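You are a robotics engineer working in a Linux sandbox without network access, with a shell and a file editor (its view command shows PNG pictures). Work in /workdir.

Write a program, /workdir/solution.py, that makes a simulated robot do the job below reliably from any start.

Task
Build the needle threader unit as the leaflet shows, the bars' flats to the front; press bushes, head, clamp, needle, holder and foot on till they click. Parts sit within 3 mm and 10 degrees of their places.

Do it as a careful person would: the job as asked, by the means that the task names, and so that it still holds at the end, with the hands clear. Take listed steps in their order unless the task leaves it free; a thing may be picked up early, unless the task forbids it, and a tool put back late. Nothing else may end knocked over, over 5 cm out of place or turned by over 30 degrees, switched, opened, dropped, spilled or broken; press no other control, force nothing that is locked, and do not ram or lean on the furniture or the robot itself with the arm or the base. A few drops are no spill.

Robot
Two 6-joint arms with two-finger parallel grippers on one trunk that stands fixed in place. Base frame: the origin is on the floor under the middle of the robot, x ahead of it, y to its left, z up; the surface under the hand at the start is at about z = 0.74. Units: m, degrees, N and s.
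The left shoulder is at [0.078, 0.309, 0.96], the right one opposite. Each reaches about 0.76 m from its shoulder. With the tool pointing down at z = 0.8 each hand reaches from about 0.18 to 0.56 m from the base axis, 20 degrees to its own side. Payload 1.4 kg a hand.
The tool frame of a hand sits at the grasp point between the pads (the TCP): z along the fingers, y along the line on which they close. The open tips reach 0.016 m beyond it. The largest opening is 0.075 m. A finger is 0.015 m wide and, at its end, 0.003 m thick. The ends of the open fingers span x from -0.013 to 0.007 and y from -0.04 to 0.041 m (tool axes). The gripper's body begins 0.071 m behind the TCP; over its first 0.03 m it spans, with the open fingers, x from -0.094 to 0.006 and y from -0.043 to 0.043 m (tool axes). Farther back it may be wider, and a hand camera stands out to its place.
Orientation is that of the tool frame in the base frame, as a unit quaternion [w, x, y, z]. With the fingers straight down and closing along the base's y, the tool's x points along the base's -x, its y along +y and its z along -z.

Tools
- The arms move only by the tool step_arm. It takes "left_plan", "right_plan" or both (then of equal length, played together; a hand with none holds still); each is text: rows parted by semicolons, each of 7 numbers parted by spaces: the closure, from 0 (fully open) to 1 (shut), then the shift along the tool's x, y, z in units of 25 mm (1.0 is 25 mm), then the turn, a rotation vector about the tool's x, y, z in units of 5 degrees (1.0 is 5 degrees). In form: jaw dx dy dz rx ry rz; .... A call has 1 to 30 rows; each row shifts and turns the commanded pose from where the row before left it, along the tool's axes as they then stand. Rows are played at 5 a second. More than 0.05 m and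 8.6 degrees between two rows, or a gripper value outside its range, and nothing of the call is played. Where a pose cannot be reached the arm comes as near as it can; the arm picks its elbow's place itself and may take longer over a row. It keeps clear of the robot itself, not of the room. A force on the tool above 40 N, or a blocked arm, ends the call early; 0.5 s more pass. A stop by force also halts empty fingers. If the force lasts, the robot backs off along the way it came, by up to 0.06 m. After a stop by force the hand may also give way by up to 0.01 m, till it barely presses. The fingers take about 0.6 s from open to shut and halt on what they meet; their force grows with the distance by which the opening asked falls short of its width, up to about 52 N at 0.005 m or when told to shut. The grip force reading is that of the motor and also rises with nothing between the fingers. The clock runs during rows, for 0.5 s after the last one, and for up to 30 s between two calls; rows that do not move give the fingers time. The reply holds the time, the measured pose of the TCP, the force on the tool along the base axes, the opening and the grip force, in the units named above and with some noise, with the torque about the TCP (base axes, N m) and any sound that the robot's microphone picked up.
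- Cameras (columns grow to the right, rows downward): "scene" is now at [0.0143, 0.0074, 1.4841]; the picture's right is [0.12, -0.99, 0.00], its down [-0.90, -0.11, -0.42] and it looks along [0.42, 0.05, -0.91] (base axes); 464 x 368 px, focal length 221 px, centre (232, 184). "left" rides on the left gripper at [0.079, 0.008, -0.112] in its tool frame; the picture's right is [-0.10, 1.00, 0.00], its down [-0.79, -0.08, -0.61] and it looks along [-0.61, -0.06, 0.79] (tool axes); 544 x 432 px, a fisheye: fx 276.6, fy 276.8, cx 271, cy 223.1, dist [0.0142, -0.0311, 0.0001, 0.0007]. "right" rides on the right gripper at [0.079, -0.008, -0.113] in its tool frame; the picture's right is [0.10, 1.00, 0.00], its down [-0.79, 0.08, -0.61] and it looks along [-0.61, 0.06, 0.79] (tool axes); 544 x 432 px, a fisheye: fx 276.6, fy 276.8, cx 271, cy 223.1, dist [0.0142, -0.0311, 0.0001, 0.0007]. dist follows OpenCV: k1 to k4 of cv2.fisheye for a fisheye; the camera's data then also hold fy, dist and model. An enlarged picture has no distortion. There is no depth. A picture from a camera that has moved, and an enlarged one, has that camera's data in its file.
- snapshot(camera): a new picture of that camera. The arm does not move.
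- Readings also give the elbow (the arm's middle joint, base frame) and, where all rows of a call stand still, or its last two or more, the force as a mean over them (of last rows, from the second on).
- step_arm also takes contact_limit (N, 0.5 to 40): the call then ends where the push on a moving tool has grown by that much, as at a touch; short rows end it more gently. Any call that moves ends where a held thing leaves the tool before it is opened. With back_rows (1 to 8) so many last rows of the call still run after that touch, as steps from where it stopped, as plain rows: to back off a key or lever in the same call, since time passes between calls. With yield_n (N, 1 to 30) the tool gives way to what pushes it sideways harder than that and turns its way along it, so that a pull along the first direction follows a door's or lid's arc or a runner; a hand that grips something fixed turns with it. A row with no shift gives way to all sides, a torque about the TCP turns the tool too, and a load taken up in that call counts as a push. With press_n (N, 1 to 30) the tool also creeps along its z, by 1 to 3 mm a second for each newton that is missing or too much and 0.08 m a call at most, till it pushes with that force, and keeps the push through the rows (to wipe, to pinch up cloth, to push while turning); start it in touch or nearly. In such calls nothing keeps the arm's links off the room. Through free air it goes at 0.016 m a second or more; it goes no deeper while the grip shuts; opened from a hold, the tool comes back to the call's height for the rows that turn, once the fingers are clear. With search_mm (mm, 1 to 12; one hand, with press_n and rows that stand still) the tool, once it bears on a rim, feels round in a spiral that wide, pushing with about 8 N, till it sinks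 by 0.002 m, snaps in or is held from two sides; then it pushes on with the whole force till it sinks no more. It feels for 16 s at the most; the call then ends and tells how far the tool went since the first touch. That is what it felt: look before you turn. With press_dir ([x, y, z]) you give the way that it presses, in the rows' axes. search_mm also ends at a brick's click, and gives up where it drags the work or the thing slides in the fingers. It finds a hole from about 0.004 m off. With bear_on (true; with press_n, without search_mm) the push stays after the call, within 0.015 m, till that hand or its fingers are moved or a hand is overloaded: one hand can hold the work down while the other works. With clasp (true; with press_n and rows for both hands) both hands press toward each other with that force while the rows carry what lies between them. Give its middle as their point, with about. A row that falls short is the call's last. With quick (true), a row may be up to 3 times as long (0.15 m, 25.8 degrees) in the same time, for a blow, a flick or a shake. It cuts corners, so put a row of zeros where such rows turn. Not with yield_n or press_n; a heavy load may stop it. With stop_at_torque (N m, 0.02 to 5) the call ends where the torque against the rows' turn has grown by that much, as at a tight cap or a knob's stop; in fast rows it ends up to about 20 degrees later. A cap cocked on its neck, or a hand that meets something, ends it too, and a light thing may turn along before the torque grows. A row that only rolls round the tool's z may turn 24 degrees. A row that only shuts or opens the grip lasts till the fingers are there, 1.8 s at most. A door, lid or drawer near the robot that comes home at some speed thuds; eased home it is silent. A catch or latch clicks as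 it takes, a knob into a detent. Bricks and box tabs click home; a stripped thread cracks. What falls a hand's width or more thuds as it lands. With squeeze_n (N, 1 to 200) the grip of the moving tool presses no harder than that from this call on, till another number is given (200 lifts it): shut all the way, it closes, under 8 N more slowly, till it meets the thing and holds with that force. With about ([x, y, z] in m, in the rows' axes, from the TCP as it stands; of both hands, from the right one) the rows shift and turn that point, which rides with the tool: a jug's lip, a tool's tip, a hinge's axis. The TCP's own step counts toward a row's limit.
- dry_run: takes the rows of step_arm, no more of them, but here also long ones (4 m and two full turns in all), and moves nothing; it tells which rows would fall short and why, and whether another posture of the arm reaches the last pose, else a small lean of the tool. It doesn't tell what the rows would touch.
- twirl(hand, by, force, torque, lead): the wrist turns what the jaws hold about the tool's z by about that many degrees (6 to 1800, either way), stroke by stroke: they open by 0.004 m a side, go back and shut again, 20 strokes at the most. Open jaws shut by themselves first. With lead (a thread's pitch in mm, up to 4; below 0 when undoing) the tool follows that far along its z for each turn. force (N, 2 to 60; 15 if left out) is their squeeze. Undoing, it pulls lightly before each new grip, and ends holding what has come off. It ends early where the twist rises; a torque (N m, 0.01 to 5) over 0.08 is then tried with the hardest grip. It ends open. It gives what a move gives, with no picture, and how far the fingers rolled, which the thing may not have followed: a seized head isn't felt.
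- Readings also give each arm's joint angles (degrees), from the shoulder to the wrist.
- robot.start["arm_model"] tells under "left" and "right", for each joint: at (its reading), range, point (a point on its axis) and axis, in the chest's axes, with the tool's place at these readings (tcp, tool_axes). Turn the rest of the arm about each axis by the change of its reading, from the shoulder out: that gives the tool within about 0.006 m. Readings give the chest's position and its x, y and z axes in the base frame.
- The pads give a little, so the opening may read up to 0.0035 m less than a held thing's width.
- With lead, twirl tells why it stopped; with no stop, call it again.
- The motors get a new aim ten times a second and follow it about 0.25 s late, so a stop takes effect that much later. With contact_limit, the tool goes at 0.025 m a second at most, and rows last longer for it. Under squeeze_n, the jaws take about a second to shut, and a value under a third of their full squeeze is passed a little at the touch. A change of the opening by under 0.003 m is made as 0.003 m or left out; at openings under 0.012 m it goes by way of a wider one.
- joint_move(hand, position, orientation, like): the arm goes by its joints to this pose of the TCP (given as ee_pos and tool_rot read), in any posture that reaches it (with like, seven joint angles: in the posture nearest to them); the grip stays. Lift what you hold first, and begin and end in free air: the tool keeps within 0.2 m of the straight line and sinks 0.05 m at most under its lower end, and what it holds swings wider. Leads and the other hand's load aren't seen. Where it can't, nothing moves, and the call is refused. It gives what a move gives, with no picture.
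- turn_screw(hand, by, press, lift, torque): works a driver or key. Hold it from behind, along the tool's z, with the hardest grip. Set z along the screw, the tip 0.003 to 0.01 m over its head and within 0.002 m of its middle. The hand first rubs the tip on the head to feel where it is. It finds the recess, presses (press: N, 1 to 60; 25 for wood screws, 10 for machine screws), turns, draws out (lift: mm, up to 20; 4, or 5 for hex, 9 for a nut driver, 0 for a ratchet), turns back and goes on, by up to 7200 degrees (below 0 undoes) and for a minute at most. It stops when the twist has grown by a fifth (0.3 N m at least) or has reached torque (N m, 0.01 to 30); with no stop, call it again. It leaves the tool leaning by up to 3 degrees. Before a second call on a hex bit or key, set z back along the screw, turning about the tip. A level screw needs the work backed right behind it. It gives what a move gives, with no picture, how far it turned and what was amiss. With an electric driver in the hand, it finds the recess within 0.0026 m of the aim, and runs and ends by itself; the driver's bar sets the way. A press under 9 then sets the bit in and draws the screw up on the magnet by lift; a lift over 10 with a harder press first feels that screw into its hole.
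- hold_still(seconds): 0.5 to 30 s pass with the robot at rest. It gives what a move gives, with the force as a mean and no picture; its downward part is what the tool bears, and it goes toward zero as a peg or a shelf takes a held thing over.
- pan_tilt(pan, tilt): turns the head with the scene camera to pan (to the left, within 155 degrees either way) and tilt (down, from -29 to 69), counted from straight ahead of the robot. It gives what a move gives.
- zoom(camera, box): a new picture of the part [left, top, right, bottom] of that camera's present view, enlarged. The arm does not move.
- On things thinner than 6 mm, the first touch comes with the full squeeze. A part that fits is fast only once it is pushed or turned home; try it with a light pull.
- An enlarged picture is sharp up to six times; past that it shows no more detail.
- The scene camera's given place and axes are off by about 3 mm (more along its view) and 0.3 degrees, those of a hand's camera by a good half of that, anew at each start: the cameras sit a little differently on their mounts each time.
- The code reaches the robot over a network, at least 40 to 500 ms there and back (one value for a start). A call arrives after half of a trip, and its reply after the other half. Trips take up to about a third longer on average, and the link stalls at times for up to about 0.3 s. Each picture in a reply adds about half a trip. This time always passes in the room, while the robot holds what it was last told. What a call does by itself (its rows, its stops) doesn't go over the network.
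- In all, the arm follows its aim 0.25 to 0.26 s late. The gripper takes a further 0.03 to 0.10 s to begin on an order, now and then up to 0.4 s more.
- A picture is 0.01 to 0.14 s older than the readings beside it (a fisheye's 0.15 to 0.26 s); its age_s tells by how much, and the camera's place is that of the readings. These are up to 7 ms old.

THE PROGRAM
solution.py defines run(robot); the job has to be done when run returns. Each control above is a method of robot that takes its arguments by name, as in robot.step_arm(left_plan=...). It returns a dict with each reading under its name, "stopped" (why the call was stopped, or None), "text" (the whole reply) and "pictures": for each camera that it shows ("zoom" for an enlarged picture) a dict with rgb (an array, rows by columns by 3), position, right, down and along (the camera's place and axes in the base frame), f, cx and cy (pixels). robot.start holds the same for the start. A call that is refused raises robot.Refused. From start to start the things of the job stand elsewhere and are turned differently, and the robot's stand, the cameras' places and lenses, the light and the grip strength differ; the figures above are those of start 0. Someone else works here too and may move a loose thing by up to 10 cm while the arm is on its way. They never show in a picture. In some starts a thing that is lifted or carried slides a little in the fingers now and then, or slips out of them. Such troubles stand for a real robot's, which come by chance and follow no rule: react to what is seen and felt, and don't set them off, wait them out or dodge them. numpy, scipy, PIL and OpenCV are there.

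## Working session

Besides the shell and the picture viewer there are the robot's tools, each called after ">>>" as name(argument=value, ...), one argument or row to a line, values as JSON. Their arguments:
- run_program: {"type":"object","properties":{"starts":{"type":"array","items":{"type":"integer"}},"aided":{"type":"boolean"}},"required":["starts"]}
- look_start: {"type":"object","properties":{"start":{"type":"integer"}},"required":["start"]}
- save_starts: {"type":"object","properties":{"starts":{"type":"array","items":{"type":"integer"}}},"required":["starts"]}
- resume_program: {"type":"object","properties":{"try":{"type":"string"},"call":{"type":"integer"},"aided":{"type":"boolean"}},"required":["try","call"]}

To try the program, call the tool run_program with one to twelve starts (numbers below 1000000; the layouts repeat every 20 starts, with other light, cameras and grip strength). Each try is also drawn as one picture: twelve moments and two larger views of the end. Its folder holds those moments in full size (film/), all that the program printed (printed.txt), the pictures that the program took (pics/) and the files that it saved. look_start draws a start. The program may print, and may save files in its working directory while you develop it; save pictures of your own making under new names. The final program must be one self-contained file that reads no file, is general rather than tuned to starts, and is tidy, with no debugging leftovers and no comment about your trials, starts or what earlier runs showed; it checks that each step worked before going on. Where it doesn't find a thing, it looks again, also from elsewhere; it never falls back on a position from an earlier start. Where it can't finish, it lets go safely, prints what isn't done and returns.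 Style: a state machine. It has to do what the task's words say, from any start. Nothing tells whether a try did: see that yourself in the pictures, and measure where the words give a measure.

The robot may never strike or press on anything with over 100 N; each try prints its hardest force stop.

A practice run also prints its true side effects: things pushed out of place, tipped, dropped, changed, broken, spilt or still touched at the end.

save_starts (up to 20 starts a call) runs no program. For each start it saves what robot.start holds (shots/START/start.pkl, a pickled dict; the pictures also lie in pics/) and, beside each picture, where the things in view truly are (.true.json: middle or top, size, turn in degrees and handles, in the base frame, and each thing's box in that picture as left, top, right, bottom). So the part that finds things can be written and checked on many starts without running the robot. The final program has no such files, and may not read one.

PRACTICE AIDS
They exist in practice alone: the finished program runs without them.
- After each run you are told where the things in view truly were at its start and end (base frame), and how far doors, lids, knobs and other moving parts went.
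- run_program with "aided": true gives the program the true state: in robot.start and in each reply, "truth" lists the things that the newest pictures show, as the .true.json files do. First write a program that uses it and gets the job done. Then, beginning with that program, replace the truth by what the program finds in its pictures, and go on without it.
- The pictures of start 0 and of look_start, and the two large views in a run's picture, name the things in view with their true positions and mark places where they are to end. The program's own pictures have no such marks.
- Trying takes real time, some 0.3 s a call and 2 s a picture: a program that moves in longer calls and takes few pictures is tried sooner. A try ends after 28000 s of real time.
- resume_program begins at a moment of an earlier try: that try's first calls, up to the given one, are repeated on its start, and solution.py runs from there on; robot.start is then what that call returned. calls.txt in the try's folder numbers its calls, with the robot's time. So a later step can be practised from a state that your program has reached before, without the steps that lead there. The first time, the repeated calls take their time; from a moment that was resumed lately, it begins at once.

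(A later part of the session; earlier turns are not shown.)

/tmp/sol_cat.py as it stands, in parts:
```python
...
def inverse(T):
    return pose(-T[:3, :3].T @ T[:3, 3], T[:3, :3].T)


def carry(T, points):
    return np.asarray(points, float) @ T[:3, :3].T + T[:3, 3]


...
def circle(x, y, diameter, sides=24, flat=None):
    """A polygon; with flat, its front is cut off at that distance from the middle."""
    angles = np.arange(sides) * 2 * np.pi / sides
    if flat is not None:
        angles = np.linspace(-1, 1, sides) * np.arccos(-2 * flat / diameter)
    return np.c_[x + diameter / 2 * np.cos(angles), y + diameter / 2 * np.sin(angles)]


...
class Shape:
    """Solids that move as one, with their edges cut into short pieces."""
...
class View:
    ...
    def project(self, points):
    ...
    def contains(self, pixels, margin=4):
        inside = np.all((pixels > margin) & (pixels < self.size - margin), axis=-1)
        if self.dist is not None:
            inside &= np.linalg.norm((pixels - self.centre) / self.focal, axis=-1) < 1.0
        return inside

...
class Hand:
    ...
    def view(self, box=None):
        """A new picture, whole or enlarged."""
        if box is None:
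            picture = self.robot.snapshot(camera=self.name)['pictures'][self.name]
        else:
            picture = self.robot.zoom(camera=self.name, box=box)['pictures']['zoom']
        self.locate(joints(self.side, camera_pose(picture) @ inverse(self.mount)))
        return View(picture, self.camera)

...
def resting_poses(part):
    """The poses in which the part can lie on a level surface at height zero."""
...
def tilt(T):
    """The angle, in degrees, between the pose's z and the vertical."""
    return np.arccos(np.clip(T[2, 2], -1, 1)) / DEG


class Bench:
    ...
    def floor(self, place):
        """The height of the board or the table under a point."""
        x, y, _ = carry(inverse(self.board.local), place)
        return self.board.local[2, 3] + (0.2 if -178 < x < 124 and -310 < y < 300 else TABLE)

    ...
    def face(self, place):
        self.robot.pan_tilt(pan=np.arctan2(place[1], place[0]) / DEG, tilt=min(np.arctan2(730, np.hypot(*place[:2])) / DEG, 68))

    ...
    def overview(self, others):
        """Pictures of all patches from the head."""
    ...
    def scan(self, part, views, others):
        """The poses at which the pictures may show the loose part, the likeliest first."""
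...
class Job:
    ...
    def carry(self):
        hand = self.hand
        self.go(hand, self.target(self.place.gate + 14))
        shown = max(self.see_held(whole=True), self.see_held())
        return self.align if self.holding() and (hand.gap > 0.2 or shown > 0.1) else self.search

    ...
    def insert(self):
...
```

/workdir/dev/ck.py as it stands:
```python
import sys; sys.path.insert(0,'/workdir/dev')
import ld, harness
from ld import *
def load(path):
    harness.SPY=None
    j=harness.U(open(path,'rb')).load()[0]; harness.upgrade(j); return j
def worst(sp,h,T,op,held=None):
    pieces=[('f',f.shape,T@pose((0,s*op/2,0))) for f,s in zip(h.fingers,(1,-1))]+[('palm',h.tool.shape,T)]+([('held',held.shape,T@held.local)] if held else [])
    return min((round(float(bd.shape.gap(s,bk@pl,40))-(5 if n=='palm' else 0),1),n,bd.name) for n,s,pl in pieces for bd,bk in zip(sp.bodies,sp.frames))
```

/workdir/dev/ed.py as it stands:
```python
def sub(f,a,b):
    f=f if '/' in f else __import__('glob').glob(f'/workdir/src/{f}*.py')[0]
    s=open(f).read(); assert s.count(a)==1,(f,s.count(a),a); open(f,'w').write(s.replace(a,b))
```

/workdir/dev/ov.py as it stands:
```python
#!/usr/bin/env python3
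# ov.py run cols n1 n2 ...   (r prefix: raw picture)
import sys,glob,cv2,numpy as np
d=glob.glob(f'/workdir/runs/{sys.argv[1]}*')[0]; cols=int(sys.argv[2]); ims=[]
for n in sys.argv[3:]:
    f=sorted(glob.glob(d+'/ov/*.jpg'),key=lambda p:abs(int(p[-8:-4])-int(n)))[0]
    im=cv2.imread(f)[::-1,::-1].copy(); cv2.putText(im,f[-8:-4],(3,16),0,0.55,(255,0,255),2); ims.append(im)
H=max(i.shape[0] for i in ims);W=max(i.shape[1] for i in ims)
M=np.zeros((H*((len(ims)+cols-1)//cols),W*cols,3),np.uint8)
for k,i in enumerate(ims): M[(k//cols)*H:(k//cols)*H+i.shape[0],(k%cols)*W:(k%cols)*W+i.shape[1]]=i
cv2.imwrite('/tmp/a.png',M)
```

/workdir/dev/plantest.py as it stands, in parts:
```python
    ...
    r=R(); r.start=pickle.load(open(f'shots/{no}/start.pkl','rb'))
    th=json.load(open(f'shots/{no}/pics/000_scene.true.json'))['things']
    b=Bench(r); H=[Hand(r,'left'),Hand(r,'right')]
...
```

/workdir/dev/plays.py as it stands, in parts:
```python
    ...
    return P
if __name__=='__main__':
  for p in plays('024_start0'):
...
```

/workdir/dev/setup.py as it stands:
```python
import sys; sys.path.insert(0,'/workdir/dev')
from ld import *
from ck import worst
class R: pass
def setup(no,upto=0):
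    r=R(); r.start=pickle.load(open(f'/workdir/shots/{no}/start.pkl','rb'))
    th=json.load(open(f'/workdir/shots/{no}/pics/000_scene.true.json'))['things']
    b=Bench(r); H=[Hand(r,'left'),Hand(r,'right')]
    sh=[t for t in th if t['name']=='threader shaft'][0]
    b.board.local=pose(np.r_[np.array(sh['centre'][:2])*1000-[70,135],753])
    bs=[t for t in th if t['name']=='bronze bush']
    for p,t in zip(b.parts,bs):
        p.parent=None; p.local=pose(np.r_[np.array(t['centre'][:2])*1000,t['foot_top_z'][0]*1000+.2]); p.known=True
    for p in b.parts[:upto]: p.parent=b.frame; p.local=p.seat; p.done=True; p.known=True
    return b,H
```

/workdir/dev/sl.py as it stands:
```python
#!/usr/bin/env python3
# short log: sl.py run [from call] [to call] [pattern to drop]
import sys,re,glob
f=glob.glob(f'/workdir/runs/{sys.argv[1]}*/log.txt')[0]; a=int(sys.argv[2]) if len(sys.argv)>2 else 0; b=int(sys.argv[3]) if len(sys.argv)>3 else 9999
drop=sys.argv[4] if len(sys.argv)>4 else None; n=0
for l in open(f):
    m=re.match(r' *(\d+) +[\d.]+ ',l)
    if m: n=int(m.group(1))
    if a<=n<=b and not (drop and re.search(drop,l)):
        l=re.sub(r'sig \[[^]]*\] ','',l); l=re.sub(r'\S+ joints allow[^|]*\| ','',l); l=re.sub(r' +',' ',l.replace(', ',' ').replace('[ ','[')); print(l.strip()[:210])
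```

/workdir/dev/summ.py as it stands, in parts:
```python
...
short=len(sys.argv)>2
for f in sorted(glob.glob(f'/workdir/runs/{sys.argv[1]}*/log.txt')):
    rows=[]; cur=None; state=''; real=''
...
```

```bash
cd /workdir; cat > dev/scans.py <<'E'
# replays head-camera searches offline: scans.py RUNGLOB [edges]
import sys,re; sys.path.insert(0,'/workdir/dev')
import ld
from ld import *
from ck import load
def pics(run):
    """call number -> picture, for snapshot and zoom calls"""
    calls=[l.split() for l in open(run+'/calls.txt') if l[0].isdigit()]
    files=sorted(glob.glob(run+'/pics/*.json'),key=lambda f:int(f.split('/')[-1].split('_')[0]))
    files=[f for f in files if not f.endswith('true.json') and not f.split('/')[-1].startswith('000')]
    return calls,files
def get(f):
    d=json.load(open(f)); d['rgb']=np.array(Image.open(f[:-5]+'.png').convert('RGB')); return d
class Fake:
    def __init__(s,files): s.files=list(files)
    def pan_tilt(s,**k): pass
    def snapshot(s,camera): return dict(pictures={camera:get(s.files.pop(0))})
    def zoom(s,camera,box): return dict(pictures=dict(zoom=get(s.files.pop(0))))
def episodes(run):
    calls,files=pics(run)
    shots=[int(c[0]) for c in calls if c[3] in('snapshot','zoom')]
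    assert len(shots)==len(files),(len(shots),len(files))
    pans=[int(c[0]) for c in calls if c[3]=='pan_tilt']
    for ck in sorted(glob.glob(run+'/ck/*search*')):
        n=int(ck.split('/')[-1][:4]); p=[x for x in pans if n<x<n+5]
        if p:
            k=shots.index(p[0]+1); yield ck,files[k:k+7]
if __name__=='__main__':
  for run in sorted(glob.glob('/workdir/runs/'+sys.argv[1]+'*')):
    for ck,files in list(episodes(run))[:int(sys.argv[2]) if len(sys.argv)>2 else 1]:
        j=load(ck); b=j.bench; b.robot=Fake(files); part=j.part
        for t in b.parts:
            if t.shape is part.shape and not t.done: t.known=False
        views=b.overview([])
        if 'edges' in sys.argv:
            out=[]
            for a,c,nrm in (((-174,-280),(-174,280),(1,0)),((120,-280),(120,280),(1,0)),((-160,-306),(110,-306),(0,1)),((-160,296),(110,296),(0,1))):
                offs=np.arange(-16,16.1,.5); prof=0;cnt=0
                for v in views:
                    P=np.c_[np.linspace(a,c,80),np.full(80,.2)][:,None]+offs[:,None]*np.r_[nrm,0]
                    u=v.project(carry(b.board.local,P)); ok=v.contains(u,1).all(1)
                    if ok.any():
                        im=cv2.remap(v.image,(u[ok]-.5).astype(np.float32),None,cv2.INTER_LINEAR); prof=prof+((im[...,1]-im[...,0])/(im[...,1]+im[...,0]+1)).sum(0)
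                g=np.abs(np.diff(prof)) if np.ndim(prof) else [0]; out.append(np.dot(a,nrm)+offs[np.argmax(g)]+.25)
            print(run[-3:],out); continue
        M=b.match; Q=[]
        def m(*a):
            q=M(*a); Q.append((round(q,2),part.local[:3,3].round().astype(int).tolist(),int(tilt(part.local)))); return q
        b.match=m; t0=time.time(); b.scan(part,views,[])
        Q.sort(reverse=True); Q=[q for k,q in enumerate(Q) if all(np.linalg.norm(np.subtract(q[1],p[1]))>22 for p in Q[:k])]
        print(run[-3:],ck.split('/')[-1][:-4],'%.0fs'%(time.time()-t0),*[f'{q} {p[0]},{p[1]},{p[2]}/{t};' for q,p,t in Q[:5]])
E
python3 dev/scans.py 031 1 edges
```

```text
200 [np.float64(-163.25), np.float64(119.75), np.float64(-305.25), np.float64(304.75)]
202 [np.float64(-170.75), np.float64(119.75), np.float64(-305.25), np.float64(304.75)]
203 [np.float64(-162.25), np.float64(119.75), np.float64(-304.75), np.float64(305.25)]
204 [np.float64(-171.25), np.float64(119.75), np.float64(-305.75), np.float64(305.25)]
206 [np.float64(-177.75), np.float64(119.25), np.float64(-305.25), np.float64(304.75)]
207 [np.float64(-170.75), np.float64(119.25), np.float64(-304.75), np.float64(305.25)]
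208 [np.float64(-171.25), np.float64(119.25), np.float64(-305.25), np.float64(305.25)]
213 [np.float64(-162.25), np.float64(119.75), np.float64(-305.25), np.float64(304.75)]
215 [np.float64(-162.75), np.float64(119.25), np.float64(-305.25), np.float64(305.25)]
217 [np.float64(-162.75), np.float64(119.75), np.float64(-304.75), np.float64(305.25)]
218 [np.float64(-170.75), np.float64(119.25), np.float64(-305.25), np.float64(305.25)]
219 [np.float64(-170.75), np.float64(119.25), np.float64(-305.25), np.float64(304.75)]
```

```bash
cd /workdir; python3 - <<'E'
import sys; sys.path.insert(0,'dev')
from ed import sub
sub('s3',"mat=Shape(box(-174, 120, -306, 296, -3, 0.2)),","mat=Shape(box(-170, 120, -305, 305, -3, 0.2)),")
sub('s3',"box(-178, 124, -310, 300, TABLE, -3)","box(-175, 125, -310, 310, TABLE, -1)")
sub('s6',"abs(left - right - 598)","abs(left - right - 606)")
sub('s6',"(left + right) / 2 + 5, BOARD_HEIGHT]","(left + right) / 2, BOARD_HEIGHT]")
sub('s6','''    def floor(self, place):
        """The height of the board or the table under a point."""
        x, y, _ = carry(inverse(self.board.local), place)
        return self.board.local[2, 3] + (0.2 if -178 < x < 124 and -310 < y < 300 else TABLE)
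''','''    def floors(self, place, radius=0):
        """The heights, of the board and of the table, that are to be found within the radius of a place."""
        x, y, _ = carry(inverse(self.board.local), place)
        outside = max(abs(x + 25) - 150, abs(y) - 310)
        return [self.board.local[2, 3] + height for height, there in ((0.2, outside < radius), (TABLE, outside >= -radius)) if there]
''')
sub('s6',"circle(0, 0, 0.28, 16)","circle(0, 0, 0.12, 16)")
sub('s8',"fit = Fit([view], bodies, bodies + hand.screens, [hand.tool, *free])","fit = Fit([view], bodies, bodies + hand.screens + [self.bench.plate], [hand.tool, *free])")
E
grep -n "floor" src/*.py; sed -n 1,40p src/s2*.py | grep -n -A4 "def circle"; python3 - <<'E'
import sys; sys.path.insert(0,'/workdir/dev')
from setup import *
b,H=setup(0)
for p in b.parts[1:]:
    print(p.name,[(round(tilt(T)),round(np.degrees(np.arctan2(T[2,1],T[2,0])))) for T in resting_poses(p)])
E
```

```text
src/s6_bench.py:78:    def floors(self, place, radius=0):
src/s6_bench.py:157:                part.local = pose((*place[:2], self.floor(place)), about(2, yaw * DEG)) @ rest
src/s6_bench.py:196:                place = view.on_level(pixel, self.floor(view.on_level(pixel, BOARD_HEIGHT)) + 7)
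src/s7_plan.py:159:def loose_grips(part, start, floor, space):
src/s7_plan.py:160:    """Grips on a part in any resting pose, in its axes, each with how far it is off the middle; the fingers close along the floor."""
src/s7_plan.py:171:            grips.append((ahead + above, inverse(start) @ raised(tool, max(floor + above - lowest, 0))))
src/s7_plan.py:184:    for off, grip in loose_grips(part, start, bench.floor(start[:3, 3]), space):
front bush [(75, -158), (90, -172), (0, 0), (180, 180)]
presser bar [(90, 0), (90, 156), (90, 59), (90, -132), (90, -59), (90, 107)]
needle bar [(90, 0), (90, 83), (90, 156), (90, -132), (90, -59), (0, 0)]
shaft [(90, -156), (90, 108), (90, 156), (90, -108), (90, -60), (90, 0), (90, 60)]
presser spring [(169, -42), (90, 3), (13, -128)]
return spring [(90, -87), (168, -40), (13, -130)]
oil ring [(90, -142), (180, 180), (0, 0)]
lever [(90, -179), (90, -90), (90, 0), (135, 177), (135, 3), (176, 90), (0, 0)]
presser collar [(90, 52), (180, 180), (0, 0)]
stop collar [(90, 157), (0, 0), (180, 180)]
head [(137, -161), (43, -162), (88, -162), (135, 4), (178, 23), (90, 0), (90, -90), (0, 0)]
clamp [(37, 90), (90, -124), (90, 0), (90, 180), (90, -90), (90, 90), (90, -56), (0, 0), (180, 180)]
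needle [(90, 23), (90, 68), (90, 112), (90, 157), (90, -68), (90, -158), (91, -128), (91, -8), (91, -38), (91, -97), (0, 0)]
holder [(154, 156), (53, 0), (49, 180), (61, -45), (90, 180), (122, 0), (90, 90), (61, 45), (90, -90), (0, 0)]
foot [(74, 92), (74, -92), (179, 135), (0, 0)]
```

```bash
cd /workdir; python3 dev/sl.py 031_start218 44 92 'nudge|# real|alt|true' | cut -c1-200; echo; python3 dev/sl.py 031_start204 1409 1440 'nudge|# real' | cut -c1-200;  python3 dev/ov.py 031_start204 3 1430 1434 1439
```

```text
44 74.5 slide 14 miss [-0.87 0.46 -0.78 0.09 0.15 0.07] F [-0.3 1.3 1. ] gap 29.9
46 77.1 settle [-0.9 0.5 -0.8 0.1 0.1 0.1] 2 -> [0.1 -0.3 -0.4 -0.3 0.1 0.1]
47 77.1 fit Z all 0.51/533 part 0.85/169 left [0.3 0.6 0.1 -0.0 -0.0 -0.0] rear bush [0.1 0.1 -0.1 -0.1 0.1 0.9]
47 77.1 settle [0. -0.6 -0.4 -0.3 0.2 0.9] 0 -> [0. -0.6 -0.4 -0.3 0.2 0.9]
49 80.0 fit Z all 0.41/424 part 0.83/147 left [-0.0 0.1 -0.0 0.0 -0.0 -0.0] rear bush [0.3 0.1 0.2 -0.1 0.1 -0.2]
50 80.0 fit W all 0.57/1319 part 0.38/95 left [0.4 0.1 -0.6 -0.1 -0.0 0.1]
51 80.0 fit Z all 0.40/429 part 0.82/147 left [-0.1 -0.1 0.2 0.1 0.0 -0.1] rear bush [0.1 0.3 0.3 -0.0 0.0 -0.1]
52 80.0 fit W all 0.56/1316 part 0.42/94 left [-0.0 -0.1 -0.0 -0.0 0.0 -0.0]
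53 80.0 fit Z all 0.41/426 part 0.83/148 left [-0.1 -0.1 0.3 0.0 0.0 -0.1] rear bush [0.0 0.2 0.3 0.0 -0.0 -0.1]
54 80.0 fit W all 0.54/1315 part 0.42/95 left [0.0 -0.1 0.0 0.0 -0.1 -0.0]
54 80.0 TROUBLE the pictures do not show the bench where it should be
54 80.0 RECOVER rear bush
57 89.2 slide 35 miss [1.16 -0.07 0.21 -0.07 0.08 -0.02] F [-0.5 -1.2 0. ] gap 29.6
57 89.2 PLAN rear bush
57 89.2 APPROACH rear bush left (-29 30) (-30 30) at [327. 67. 752.]
61 95.6 fit W all 0.55/1864 left [0.8 -0.6 -0.1 0.2 0.0 0.0]
61 95.6 IDENTIFY rear bush
62 95.6 fit Z all 0.41/379 left [-0.1 -0.2 0.1 0.0 0.1 -0.1]
63 95.6 fit Z all 0.48/483 part 0.72/145 left [-0.0 0.1 0.1 -0.0 0.0 -0.0] rear bush [-0.1 -0.0 0.1 -0.1 0.1 -1.9]
63 95.6 GRASP rear bush
64 100.0 slide 22 miss [-0.15 -4.11 2.26 -0.65 -0.18 -0.32] F [0. -0.5 0.5] gap 29.6
67 103.9 settle [-0.1 -4.3 2.3 -0.6 -0.2 -0.3] 3 -> [0.4 0. -0.5 0.1 -0. 0.1]
68 106.6 slide 14 miss [2.12 0.53 0.62 -0.24 -0.37 0.26] F [0.4 0.3 0.4] gap 29.6
70 109.2 settle [2.2 0.5 0.6 -0.2 -0.4 0.3] 2 -> [0.2 -0.2 0.3 -0.3 0.1 -1. ]
71 109.2 fit Z all 0.52/491 part 0.83/171 left [-0.4 0.5 0.2 0.0 0.1 -0.1] rear bush [0.1 0.1 0.1 -0.1 0.3 0.5]
71 109.2 settle [-0.2 -0.4 0.3 -0.3 0.1 -0.5] 0 -> [-0.2 -0.4 0.3 -0.3 0.1 -0.5]
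73 112.0 fit Z all 0.44/495 part 0.77/148 left [0.1 0.3 0.2 -0.0 -0.1 -0.0] rear bush [0.1 0.4 0.0 0.2 0.0 -0.4]
73 112.0 LIFT rear bush gap 14.6 off [-188.73 -26.83 -86.6 ] tilt [0.02 -0.23] yaw -0.6 hold [0.04 -0.11 0.49 -0.08 0.16 -0.93]
74 115.4 slide 21 miss [-0.73 0.09 -0.57 -0.08 -0.19 -0.01] F [0.2 0.5 -0.2] gap 14.6
74 115.4 CARRY rear bush gap 14.6 off [-188.09 -26.87 -65.42] tilt [0.21 -0.31] yaw -0.6
75 118.4 !! step_arm stopped in row 10 (left hand): the held thing left the tool; the commanded pose is now the measured one heard: thud | stopped in row 10 (left hand): the held thing left the tool; 
77 120.5 TROUBLE stopped in row 10 (left hand): the held thing left the tool; the commanded pose is now the measured one
77 120.5 RECOVER rear bush
78 121.7 SEARCH rear bush
87 129.5 PLAN rear bush
87 129.5 APPROACH rear bush left (-61 30) (-30 30) at [332. 62. 753.]
91 144.6 fit W all 0.59/1604 left [-0.0 -1.3 0.3 -0.1 -0.1 0.2]
91 144.6 IDENTIFY rear bush
92 144.6 fit Z all 0.65/395 left [-0.3 -0.0 0.1 0.1 0.1 0.1]

1409 2338.3 fit Z all 0.46/2102 part 0.65/162 left [0.6 -0.3 0.0 -0.0 -0.0 0.0] clamp [0.1 0.0 0.3 -0.1 0.6 -0.7] presser b [0.2 0.1 -0.3] needle ba [0.1 -0.0 -0.7] shaft [-0.1 -0.4 -4.7]
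1409 2338.3 true clamp [-0. 0.2 -0.1] yaw 0/-0 tilt 0/1
1409 2338.3 CHOOSE clamp
1409 2338.3 PLAN needle
1409 2338.3 APPROACH needle left (-32 30) (-32 30) at [382. -32. 751.]
1413 2348.2 fit W all 0.58/2100 part 0.67/32 left [-0.6 0.7 0.8 -0.0 -0.1 0.2] presser b [0.2 0.1 0.0] needle ba [-0.2 -0.0 0.7] shaft [-0.2 0.2 -0.2]
1413 2348.2 true needle [-0.4 0.4 0. ] yaw 0/0 tilt 0/0
1414 2348.2 fit Z all 0.48/465 part 0.68/49 left [0.3 -0.0 -0.2 0.0 0.0 -0.1]
1414 2348.2 true needle [-0.4 0.4 0. ] yaw 0/0 tilt 0/0
1414 2348.2 GRASP needle
1415 2351.8 slide 24 miss [1.87 -0.54 0.02 -0.39 -0.26 0.04] F [-0.6 1.1 0.4] gap 15.9
1417 2354.4 settle [1.9 -0.7 0. -0.4 -0.3 0. ] 2 -> [0.9 0.2 -0.8 -0.2 -0. -0.2]
1418 2357.3 slide 15 miss [1.66 -0. -0.1 0.12 -0.01 0.16] F [-1.7 1.7 0.1] gap 15.9
1420 2359.9 settle [1.7 0. -0.1 0.1 -0. 0.2] 2 -> [0.6 -0.5 -0.5 -0.2 0.4 -0.4]
1421 2359.9 fit Z all 0.55/394 part 0.69/61 left [-0.4 1.7 0.3 -0.1 0.0 -0.1]
1421 2359.9 true needle [-0.4 0.4 0. ] yaw 0/0 tilt 0/0
1424 2364.1 settle [0.1 -1.8 -0.7 -0.3 0.4 -0.5] 3 -> [0.4 -0.5 -0.4 0.3 -0.2 -0.2]
1425 2364.1 fit Z all 0.54/424 part 0.67/61 left [0.2 -1.2 -0.3 0.0 0.0 0.1]
1425 2364.1 true needle [-0.4 0.4 0. ] yaw 0/0 tilt 0/0
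1427 2367.1 settle [2. 0.1 -0.6 0.2 -0.1 0. ] 2 -> [-0.1 0.2 -0.6 0.2 0.2 -0.2]
1428 2367.1 fit Z all 0.54/411 part 0.67/61 left [0.4 -0.3 0.1 0.0 0.0 0.0]
1428 2367.1 true needle [-0.4 0.4 0. ] yaw 0/0 tilt 0/0
1430 2369.8 fit Z all 0.55/387 part 0.03/10 left [0.0 -0.4 -0.3 0.1 -0.0 0.0] needle [-0.1 -0.0 -0.0 0.0 -0.2 -0.0]
1430 2369.8 MOVED needle [-2.3 -3.6 -0.9] yaw -4/0 tilt 22/0 [378. -34. 771.]
1430 2369.8 LIFT needle gap 0.0 off [-118.09 -123.02 -158.11] tilt [-0.2 -0.01] yaw -0.0 hold [-0.54 0.32 -3.23 0.44 0.18 -0.37]
1431 2373.1 slide 21 miss [-0.65 2.5 -2.27 0.33 0.56 0.08] F [-0.3 0.6 -0.9] gap 0.0
1431 2373.1 CARRY needle gap 0.0 off [-117.16 -125.69 -134.8 ] tilt [-0.76 0.32] yaw -0.1
1433 2378.9 fit W all 0.49/2203 part 0.06/19 left [0.2 1.4 -0.7 -0.2 0.0 -0.2] needle [0.2 0.3 -0.0 -0.2 0.1 -0.0] presser b [0.2 0.1 -0.7] needle ba [0.0 0.2 -0.2] shaft [-0.3 -0.4 -5.0]
1433 2378.9 MOVED needle [-120.6 -129.7 -183.1] yaw -3/1 tilt 28/0 [378. -35. 770.]
1433 2378.9 alt part 0.02/32 [1.1 -0.3 -0.6 -0.6 -0.9 -0.0]
1434 2378.9 fit Z all 0.49/2251 part 0.04/19 left [0.1 -0.2 0.5 0.0 0.0 -0.1] needle [0.1 0.2 -0.1 0.0 -0.1 -0.0] presser b [0.2 0.2 -2.1] needle ba [0.2 0.2 -0.2] shaft [-0.2 -0.5 -5.4]
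1434 2378.9 true needle [-120.5 -129.2 -182.7] yaw -3/1 tilt 28/1
1434 2378.9 alt part -0.06/12 [1.1 -0.4 -0.2 -0.4 -1.0 -0.0]
1434 2378.9 SEARCH needle
1434 2378.9 PLAN needle
1434 2378.9 APPROACH needle left (-32 30) (-32 30) at [382. -32. 751.]
1438 2389.6 fit W all 0.55/2102 part -0.02/33 left [-0.0 -0.6 0.6 0.0 -0.1 0.3] presser b [0.1 0.1 -0.1] needle ba [-0.3 0.2 1.7] shaft [-0.3 0.1 -0.2]
1438 2389.6 MOVED needle [-2.4 -4.6 -2. ] yaw -3/0 tilt 28/0 [378. -35. 770.]
1439 2389.6 fit Z all 0.42/472 part 0.00/51 left [0.3 -0.0 -0.3 0.1 0.0 -0.0]
1439 2389.6 true needle [-2.4 -4.6 -2. ] yaw -3/0 tilt 28/0
1439 2389.6 MISS_PART needle
1439 2389.6 SEARCH needle
```

View /tmp/a.png

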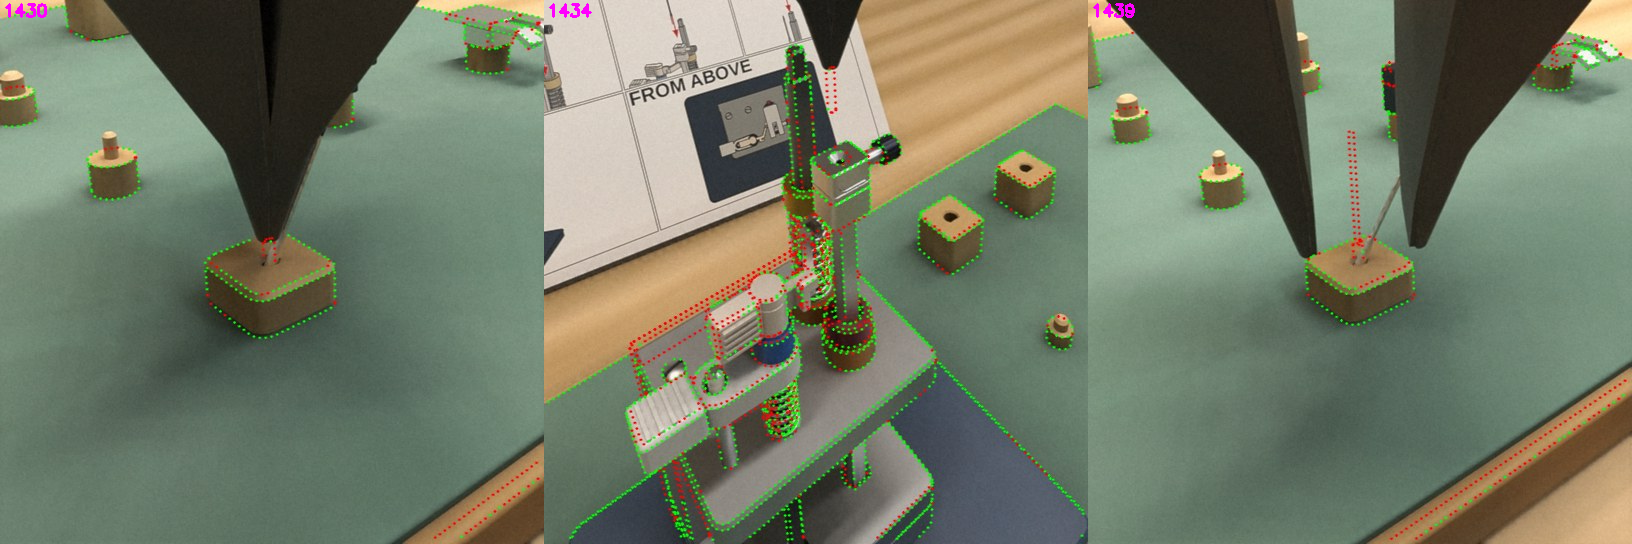

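```bash
cd /workdir; python3 dev/sl.py 031_start215 586 665 '# real|alt|true' | cut -c1-150 | awk '/nudge/{n++; if(n%6)next} {print}' | sed -n 12,60p; grep -h "LIFT needle gap\|APPROACH needle [lr]" runs/031*/log.txt | sed 's/off.*hold//' | cut -c12-100
```

```text
606 1140.0 nudge [0.3 0.55 -0. -1.14 -0.61 0. ] [0.05 -0. 0. 0. 0.03 -0.12]
609 1143.6 settle [0.9 4.3 -1.3 1. -0.1 0.4] 14 -> [0.1 4.9 -1.3 1. -0.1 0.2]
610 1143.6 fit Z all 0.66/189 part 0.50/58 right [0.3 0.5 0.1 -0.2 -0.1 -0.2]
613 1147.4 nudge [0. 0.51 0. -1.17 -0.8 0. ] [-0.07 0.02 -0. -0.01 -0.02 0.12]
619 1154.6 nudge [0.28 0.51 0. -1.18 -0.52 0. ] [-0.01 -0.02 0.01 0.01 0.01 -0.11]
624 1160.6 settle [0.5 5.1 -1. 1. -0.4 0. ] 14 -> [0.7 4.8 -1.2 1.1 -0.4 0. ]
625 1160.6 fit Z all 0.63/191 part 0.47/57 right [0.2 0.2 -0.1 -0.0 0.0 -0.0]
626 1162.0 nudge [0.29 0.47 0. -1.14 -0.57 0. ] [0.26 -0.12 0.15 -0.11 0.1 0.05]
632 1169.2 nudge [0.25 0.52 0. -1.23 -0.53 0. ] [0.01 0. -0.01 -0.01 -0.01 0. ]
638 1176.4 nudge [0. 0.52 0. -1.21 -0.51 0. ] [-0.1 -0. 0. -0. -0.01 0. ]
639 1177.6 settle [0.4 5.1 -1.1 1.2 -0.5 -0.1] 14 -> [1.3 4.4 -1.3 1.1 -0.5 -0.2]
640 1177.6 fit Z all 0.67/192 part 0.55/57 right [0.7 -0.7 -0.3 0.1 0.0 0.1]
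642 1180.1 fit Z all 0.66/155 part -0.01/2 right [0.1 -0.3 0.0 -0.0 -0.0 0.0] needle [0.0 0.0 0.0 0.0 -0.0 -0.0]
642 1180.1 LIFT needle gap 0.7 off [-118. -123. -158.1] tilt [-0. -0.] yaw -0.0 hold [-0.2 4.24 -1.17 0.96 -0.44 -0.04]
643 1183.2 slide 21 miss [-3.14 -3.39 -2.36 -0.5 0.45 -0.04] F [1.4 0.4 -0.5] gap 0.7
643 1183.2 CARRY needle gap 0.7 off [-114.66 -119.38 -134.69] tilt [-0.45 -0.5 ] yaw 0.0
645 1188.7 fit W all 0.45/1855 part 0.67/7 right [0.0 -0.6 -0.8 0.1 0.1 0.3] needle [0.1 0.0 0.0 -0.0 0.0 -0.0] presser b [0.0 0.2 -1.2] needle ba [-0
646 1188.7 fit Z all 0.46/2345 part 0.85/9 right [0.4 0.3 0.6 0.2 -0.1 -0.1] needle [0.2 0.0 -0.0 0.0 -0.0 0.0] presser b [0.1 0.1 -3.1] needle ba [-0
646 1188.7 ALIGN needle gap 0.7 off [1.57 -0.35 21.98] tilt [-0.19 0.15] yaw -0.4 hold [-0.04 4.25 -1.17 0.96 -0.48 -0.04]
647 1191.8 slide 9 miss [-2.54 -1.31 -2.87 -0.55 0.64 0.03] F [0.8 0. 0.3] gap 0.7
651 1196.8 settle [-2.9 -1.6 -3.9 -0.5 0.6 0. ] 4 -> [-0.2 -0. 0.5 0.2 -0.1 1. ]
652 1196.8 fit Z all 0.45/2336 part 0.33/11 right [0.2 0.2 1.0 0.1 -0.0 0.1] needle [0.1 0.1 0.0 -0.0 0.0 -0.0] presser b [0.2 0.0 -2.1] needle ba [-0
652 1196.8 settle [-0.2 0.2 1.3 0.2 -0.3 1.1] 0 -> [-0.2 0.2 1.3 0.2 -0.3 1.1]
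652 1196.8 ENGAGE needle gap 0.7 off [0.53 0.4 10.92] tilt [0.28 0.2 ] yaw -1.1
653 1198.8 push depth 3.4 xy [-0.2 -0.3] tilt [1. 0.8] M [0.04 0. 0. ] F [-1.6 -1.5 -0.5]
653 1198.8 INSERT needle gap 0.7 off [-0.12 -0.07 3.38] tilt [0.95 0.83] yaw -1.1
654 1200.7 slide 4 miss [-1.26 0.46 -2.43 -0.26 0.48 0.41] F [0.3 -0.3 2.1] gap 0.7
655 1202.5 slide 3 miss [-1.12 0.52 -2.19 -0.06 0.33 0.39] F [-1.6 -2.2 0.5] gap 0.7
655 1202.5 PRESS needle gap 0.7 off [1.42 -0.24 1.19] tilt [-0.33 -0.06] yaw -0.4
656 1203.7 push depth 1.1 xy [0.8 -0.4] tilt [-0.2 -0.1] M [0.02 -0.04 -0.03] F [-0.71 -0.38 2.09]
657 1204.9 push depth 0.7 xy [0.7 -0.8] tilt [-0.2 0. ] M [0.06 -0.01 0.02] F [0.69 0.24 5.95]
658 1206.1 push depth 0.1 xy [0.8 -1.1] tilt [-0.1 0. ] M [0.02 0.01 0. ] F [0.44 0.9 9.82]
659 1207.3 !! step_arm None heard: snap
659 1207.3 push depth -0.7 xy [-0.4 -0.7] tilt [-0.1 0.1] M [0.04 0. -0.01] F [0.37 1.7 10.76]
660 1208.5 push depth 0.1 xy [-0.5 0.3] tilt [-0.2 -0. ] M [-0.02 0.01 0.04] F [0. -0.3 2.6]
660 1208.5 RELEASE needle gap 0.7 off [-0.43 0.53 0.09] tilt [-0.17 -0.01] yaw -0.1
662 1212.9 slide 35 miss [-0.06 -0.92 0.13 0.23 -0.07 -0.31] F [1.4 0.5 -0.8] gap 15.7
662 1212.9 CHECK needle
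663 1212.9 fit Z all 0.46/2119 part 0.62/43 right [-0.5 1.0 0.1 -0.1 0.0 -0.1] needle [-0.0 0.0 0.9 -0.1 0.1 -0.1] presser b [0.2 -0.0 -2.9] needle ba
663 1212.9 CHOOSE needle
663 1212.9 PLAN holder
663 1212.9 APPROACH holder right (0 12) (0 12) at [293. -195. 763.]
 APPROACH needle right (90, 20) (90, 20) at [ 225. -136.  757.]
 LIFT needle gap 0.8  [ 0.09 -0.21 -1.06  0.36 -1.04 -0.73]
 APPROACH needle right (90, 20) (90, 20) at [ 233. -182.  751.]
 LIFT needle gap 0.9  [-0.06 -1.91 -1.09 -0.07  0.43  0.46]
 APPROACH needle left (-32, 30) (-32, 30) at [382. -32. 751.]
 LIFT needle gap 0.0  [-0.54  0.32 -3.23  0.44  0.18 -0.37]
 APPROACH needle left (-32, 30) (-32, 30) at [382. -32. 751.]
 APPROACH needle right (93, 32) (78, 44) at [ 332. -202.  753.]
 APPROACH needle left (3, 4) (-77, 16) at [250. 447. 739.]
 APPROACH needle left (4, 4) (-77, 16) at [257. 447. 739.]
 APPROACH needle left (91, 45) (-77, 32) at [250. 465. 739.]
 APPROACH needle right (87, 32) (78, 44) at [ 281. -260.  739.]
 APPROACH needle left (-90, 25) (-90, 25) at [280. -29. 750.]
 LIFT needle gap 0.8  [-0.08  0.65 -1.07  1.28 -0.77  0.1 ]
 APPROACH needle right (32, 30) (32, 30) at [ 332. -125.  754.]
 LIFT needle gap 0.3  [ 0.16  0.04 -0.4  -0.38  0.    0.23]
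 APPROACH needle right (32, 40) (32, 40) at [ 382. -132.  756.]
 LIFT needle gap 0.3  [-1.32 -1.01 -0.37 -0.56  0.07  0.04]
 APPROACH needle left (-90, 20) (-90, 20) at [232. -27. 753.]
 LIFT needle gap 0.7  [ 0.17  0.28 -0.61  0.43  0.34 -0.56]
 APPROACH needle right (90, 20) (90, 20) at [ 233. -130.  755.]
 LIFT needle gap 0.7  [-0.2   4.24 -1.17  0.96 -0.44 -0.04]
 APPROACH needle left (-32, 35) (-32, 35) at [378. -29. 753.]
 LIFT needle gap 0.3  [-0.47  0.   -0.39 -0.26  0.19  0.01]
 APPROACH needle left (-32, 30) (-32, 30) at [377.  22. 755.]
 LIFT needle gap 0.3  [ 0.03 -0.11 -0.49  0.07 -0.11 -0.37]
```

```bash
cd /workdir; python3 dev/sl.py 031_start215 586 598 '# real|alt|true' | cut -c1-150;  python3 dev/sl.py 031_start206 744 765 '# real|alt|true' | cut -c1-150 | head -20; python3 - <<'E'
import cv2,glob,numpy as np
ims=[]
for r,ns in (('215',(625,642)),('206',(785,800)),('219',(0,0))):
    for n in ns:
        if n:
            f=sorted(glob.glob(f'runs/031_start{r}/ov/*.jpg'),key=lambda p:abs(int(p[-8:-4])-n))[0]; im=cv2.imread(f)[::-1,::-1][130:400,140:410]; ims.append(cv2.resize(im,None,fx=1.5,fy=1.5,interpolation=cv2.INTER_CUBIC))
cv2.imwrite('/tmp/a.png',np.hstack(ims))
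E
```

```text
586 1107.0 fit Z all 0.52/2273 part 0.62/222 right [-0.1 -0.0 -0.0 -0.0 -0.0 0.0] clamp [0.1 0.1 0.1 -0.0 0.6 -0.3] presser b [0.2 0.1 0.5] needle ba 
586 1107.0 CHOOSE clamp
586 1107.0 PLAN needle
586 1107.0 APPROACH needle right (90 20) (90 20) at [233. -130. 755.]
591 1119.8 fit W all 0.53/1093 part 0.60/31 right [0.0 0.3 -0.6 0.1 0.1 -0.0] presser b [0.0 0.0 -0.1] needle ba [0.0 0.0 -0.2] shaft [0.0 0.1 -0.2]
592 1119.8 fit Z all 0.70/250 part 0.59/46 right [0.1 -0.3 0.2 -0.1 0.1 -0.2]
592 1119.8 GRASP needle
593 1123.1 slide 22 miss [-3.8 -3.67 -1.29 -0.39 0.59 0.06] F [-0.5 -1. 0.1] gap 16.0
594 1124.2 nudge [0. 0. 0. 1.1 0. -0.22] [-0.03 -0.07 0.03 0.9 -0.05 -0.41]
594 1124.2 settle [-4. -3.8 -1.3 -0.4 0.6 0.1] 1 -> [-1.3 -1.1 -1. 0.2 0.1 -0.3]
595 1126.8 slide 14 miss [0.89 4.06 -1.34 0.98 -0.1 0.4 ] F [-1. -2. 5.4] gap 15.9
596 1128.0 nudge [0. 0.54 0. -1.12 -0.73 -0.2 ] [-0.18 -0. 0. -0.01 -0.06 -0.06]
597 1129.2 nudge [0.23 0.53 -0. -1.12 -0.58 -0.08] [0.33 -0. -0. -0. 0.08 -0. ]
598 1130.4 nudge [0. 0.53 0. -1.13 -0.57 0. ] [-0.18 0.02 0. -0.01 -0.05 -0.02]
744 1345.2 fit Z all 0.54/2146 part 0.72/173 left [0.5 -0.9 0.0 0.0 0.0 0.0] clamp [-0.0 -0.1 0.1 -0.0 0.5 1.4] presser b [0.1 -0.0 1.0] needle ba [-0
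744 1345.2 CHOOSE clamp
744 1345.2 PLAN needle
744 1345.2 APPROACH needle left (-90 25) (-90 25) at [280. -29. 750.]
749 1357.8 fit W all 0.69/836 part 0.76/32 left [0.2 0.2 0.5 -0.1 0.1 -0.1]
750 1357.8 fit Z all 0.76/407 part 0.71/49 left [0.3 0.1 -0.0 0.1 0.0 0.1]
750 1357.8 GRASP needle
751 1361.6 slide 21 miss [-0.25 -0.52 -0.35 -0.07 -0.05 0.01] F [-1.2 1.3 0.1] gap 16.1
751 1361.6 settle [-0.2 -0.5 -0.3 -0.1 -0. 0. ] 0 -> [-0.2 -0.5 -0.3 -0.1 -0. 0. ]
752 1364.3 slide 15 miss [-1.57 0.09 -1.66 -0. 0.31 -0.45] F [-0.7 0.9 0.9] gap 16.1
753 1365.7 nudge [0. 0.23 0. 0. 0.39 0. ] [0.05 0.06 -0.02 -0.04 0.05 0.01]
754 1367.1 nudge [0. 0.2 0. 0. 0.46 0. ] [-0.03 0. -0. -0. 0.1 0. ]
755 1368.4 nudge [0. 0.2 0. 0. 0.33 0. ] [0.02 0.01 0.01 0. 0.13 -0. ]
756 1369.7 nudge [0. 0.19 0. 0. 0.24 0. ] [0.15 0.01 0.03 -0.08 0.23 -0. ]
757 1371.0 nudge [0. -0. 0.24 -0. 0.4 0.76] [0.14 -0.02 0.05 -0.02 0.5 1.04]
758 1372.4 nudge [-0.12 0. 0.23 0. 0. 0. ] [-0.02 -0.13 0.31 -0.4 -0.02 -0.04]
759 1373.7 nudge [-0.11 0. 0.22 0. 0. 0. ] [-0.24 -0.06 0.1 -0.09 -0.09 0. ]
760 1375.1 nudge [0. 0.17 0. 0. -0.27 -0.79] [0.07 0.07 -0.09 0.02 -0.05 -0.58]
761 1376.4 nudge [0. -0. 0.22 0. 0. 0.33] [-0.09 -0.04 0.02 0. -0.03 0.03]
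762 1377.7 nudge [0. 0.18 0. 0. -0.27 -0.48] [0.14 -0.01 0.03 -0.08 -0.09 -0.34]
```

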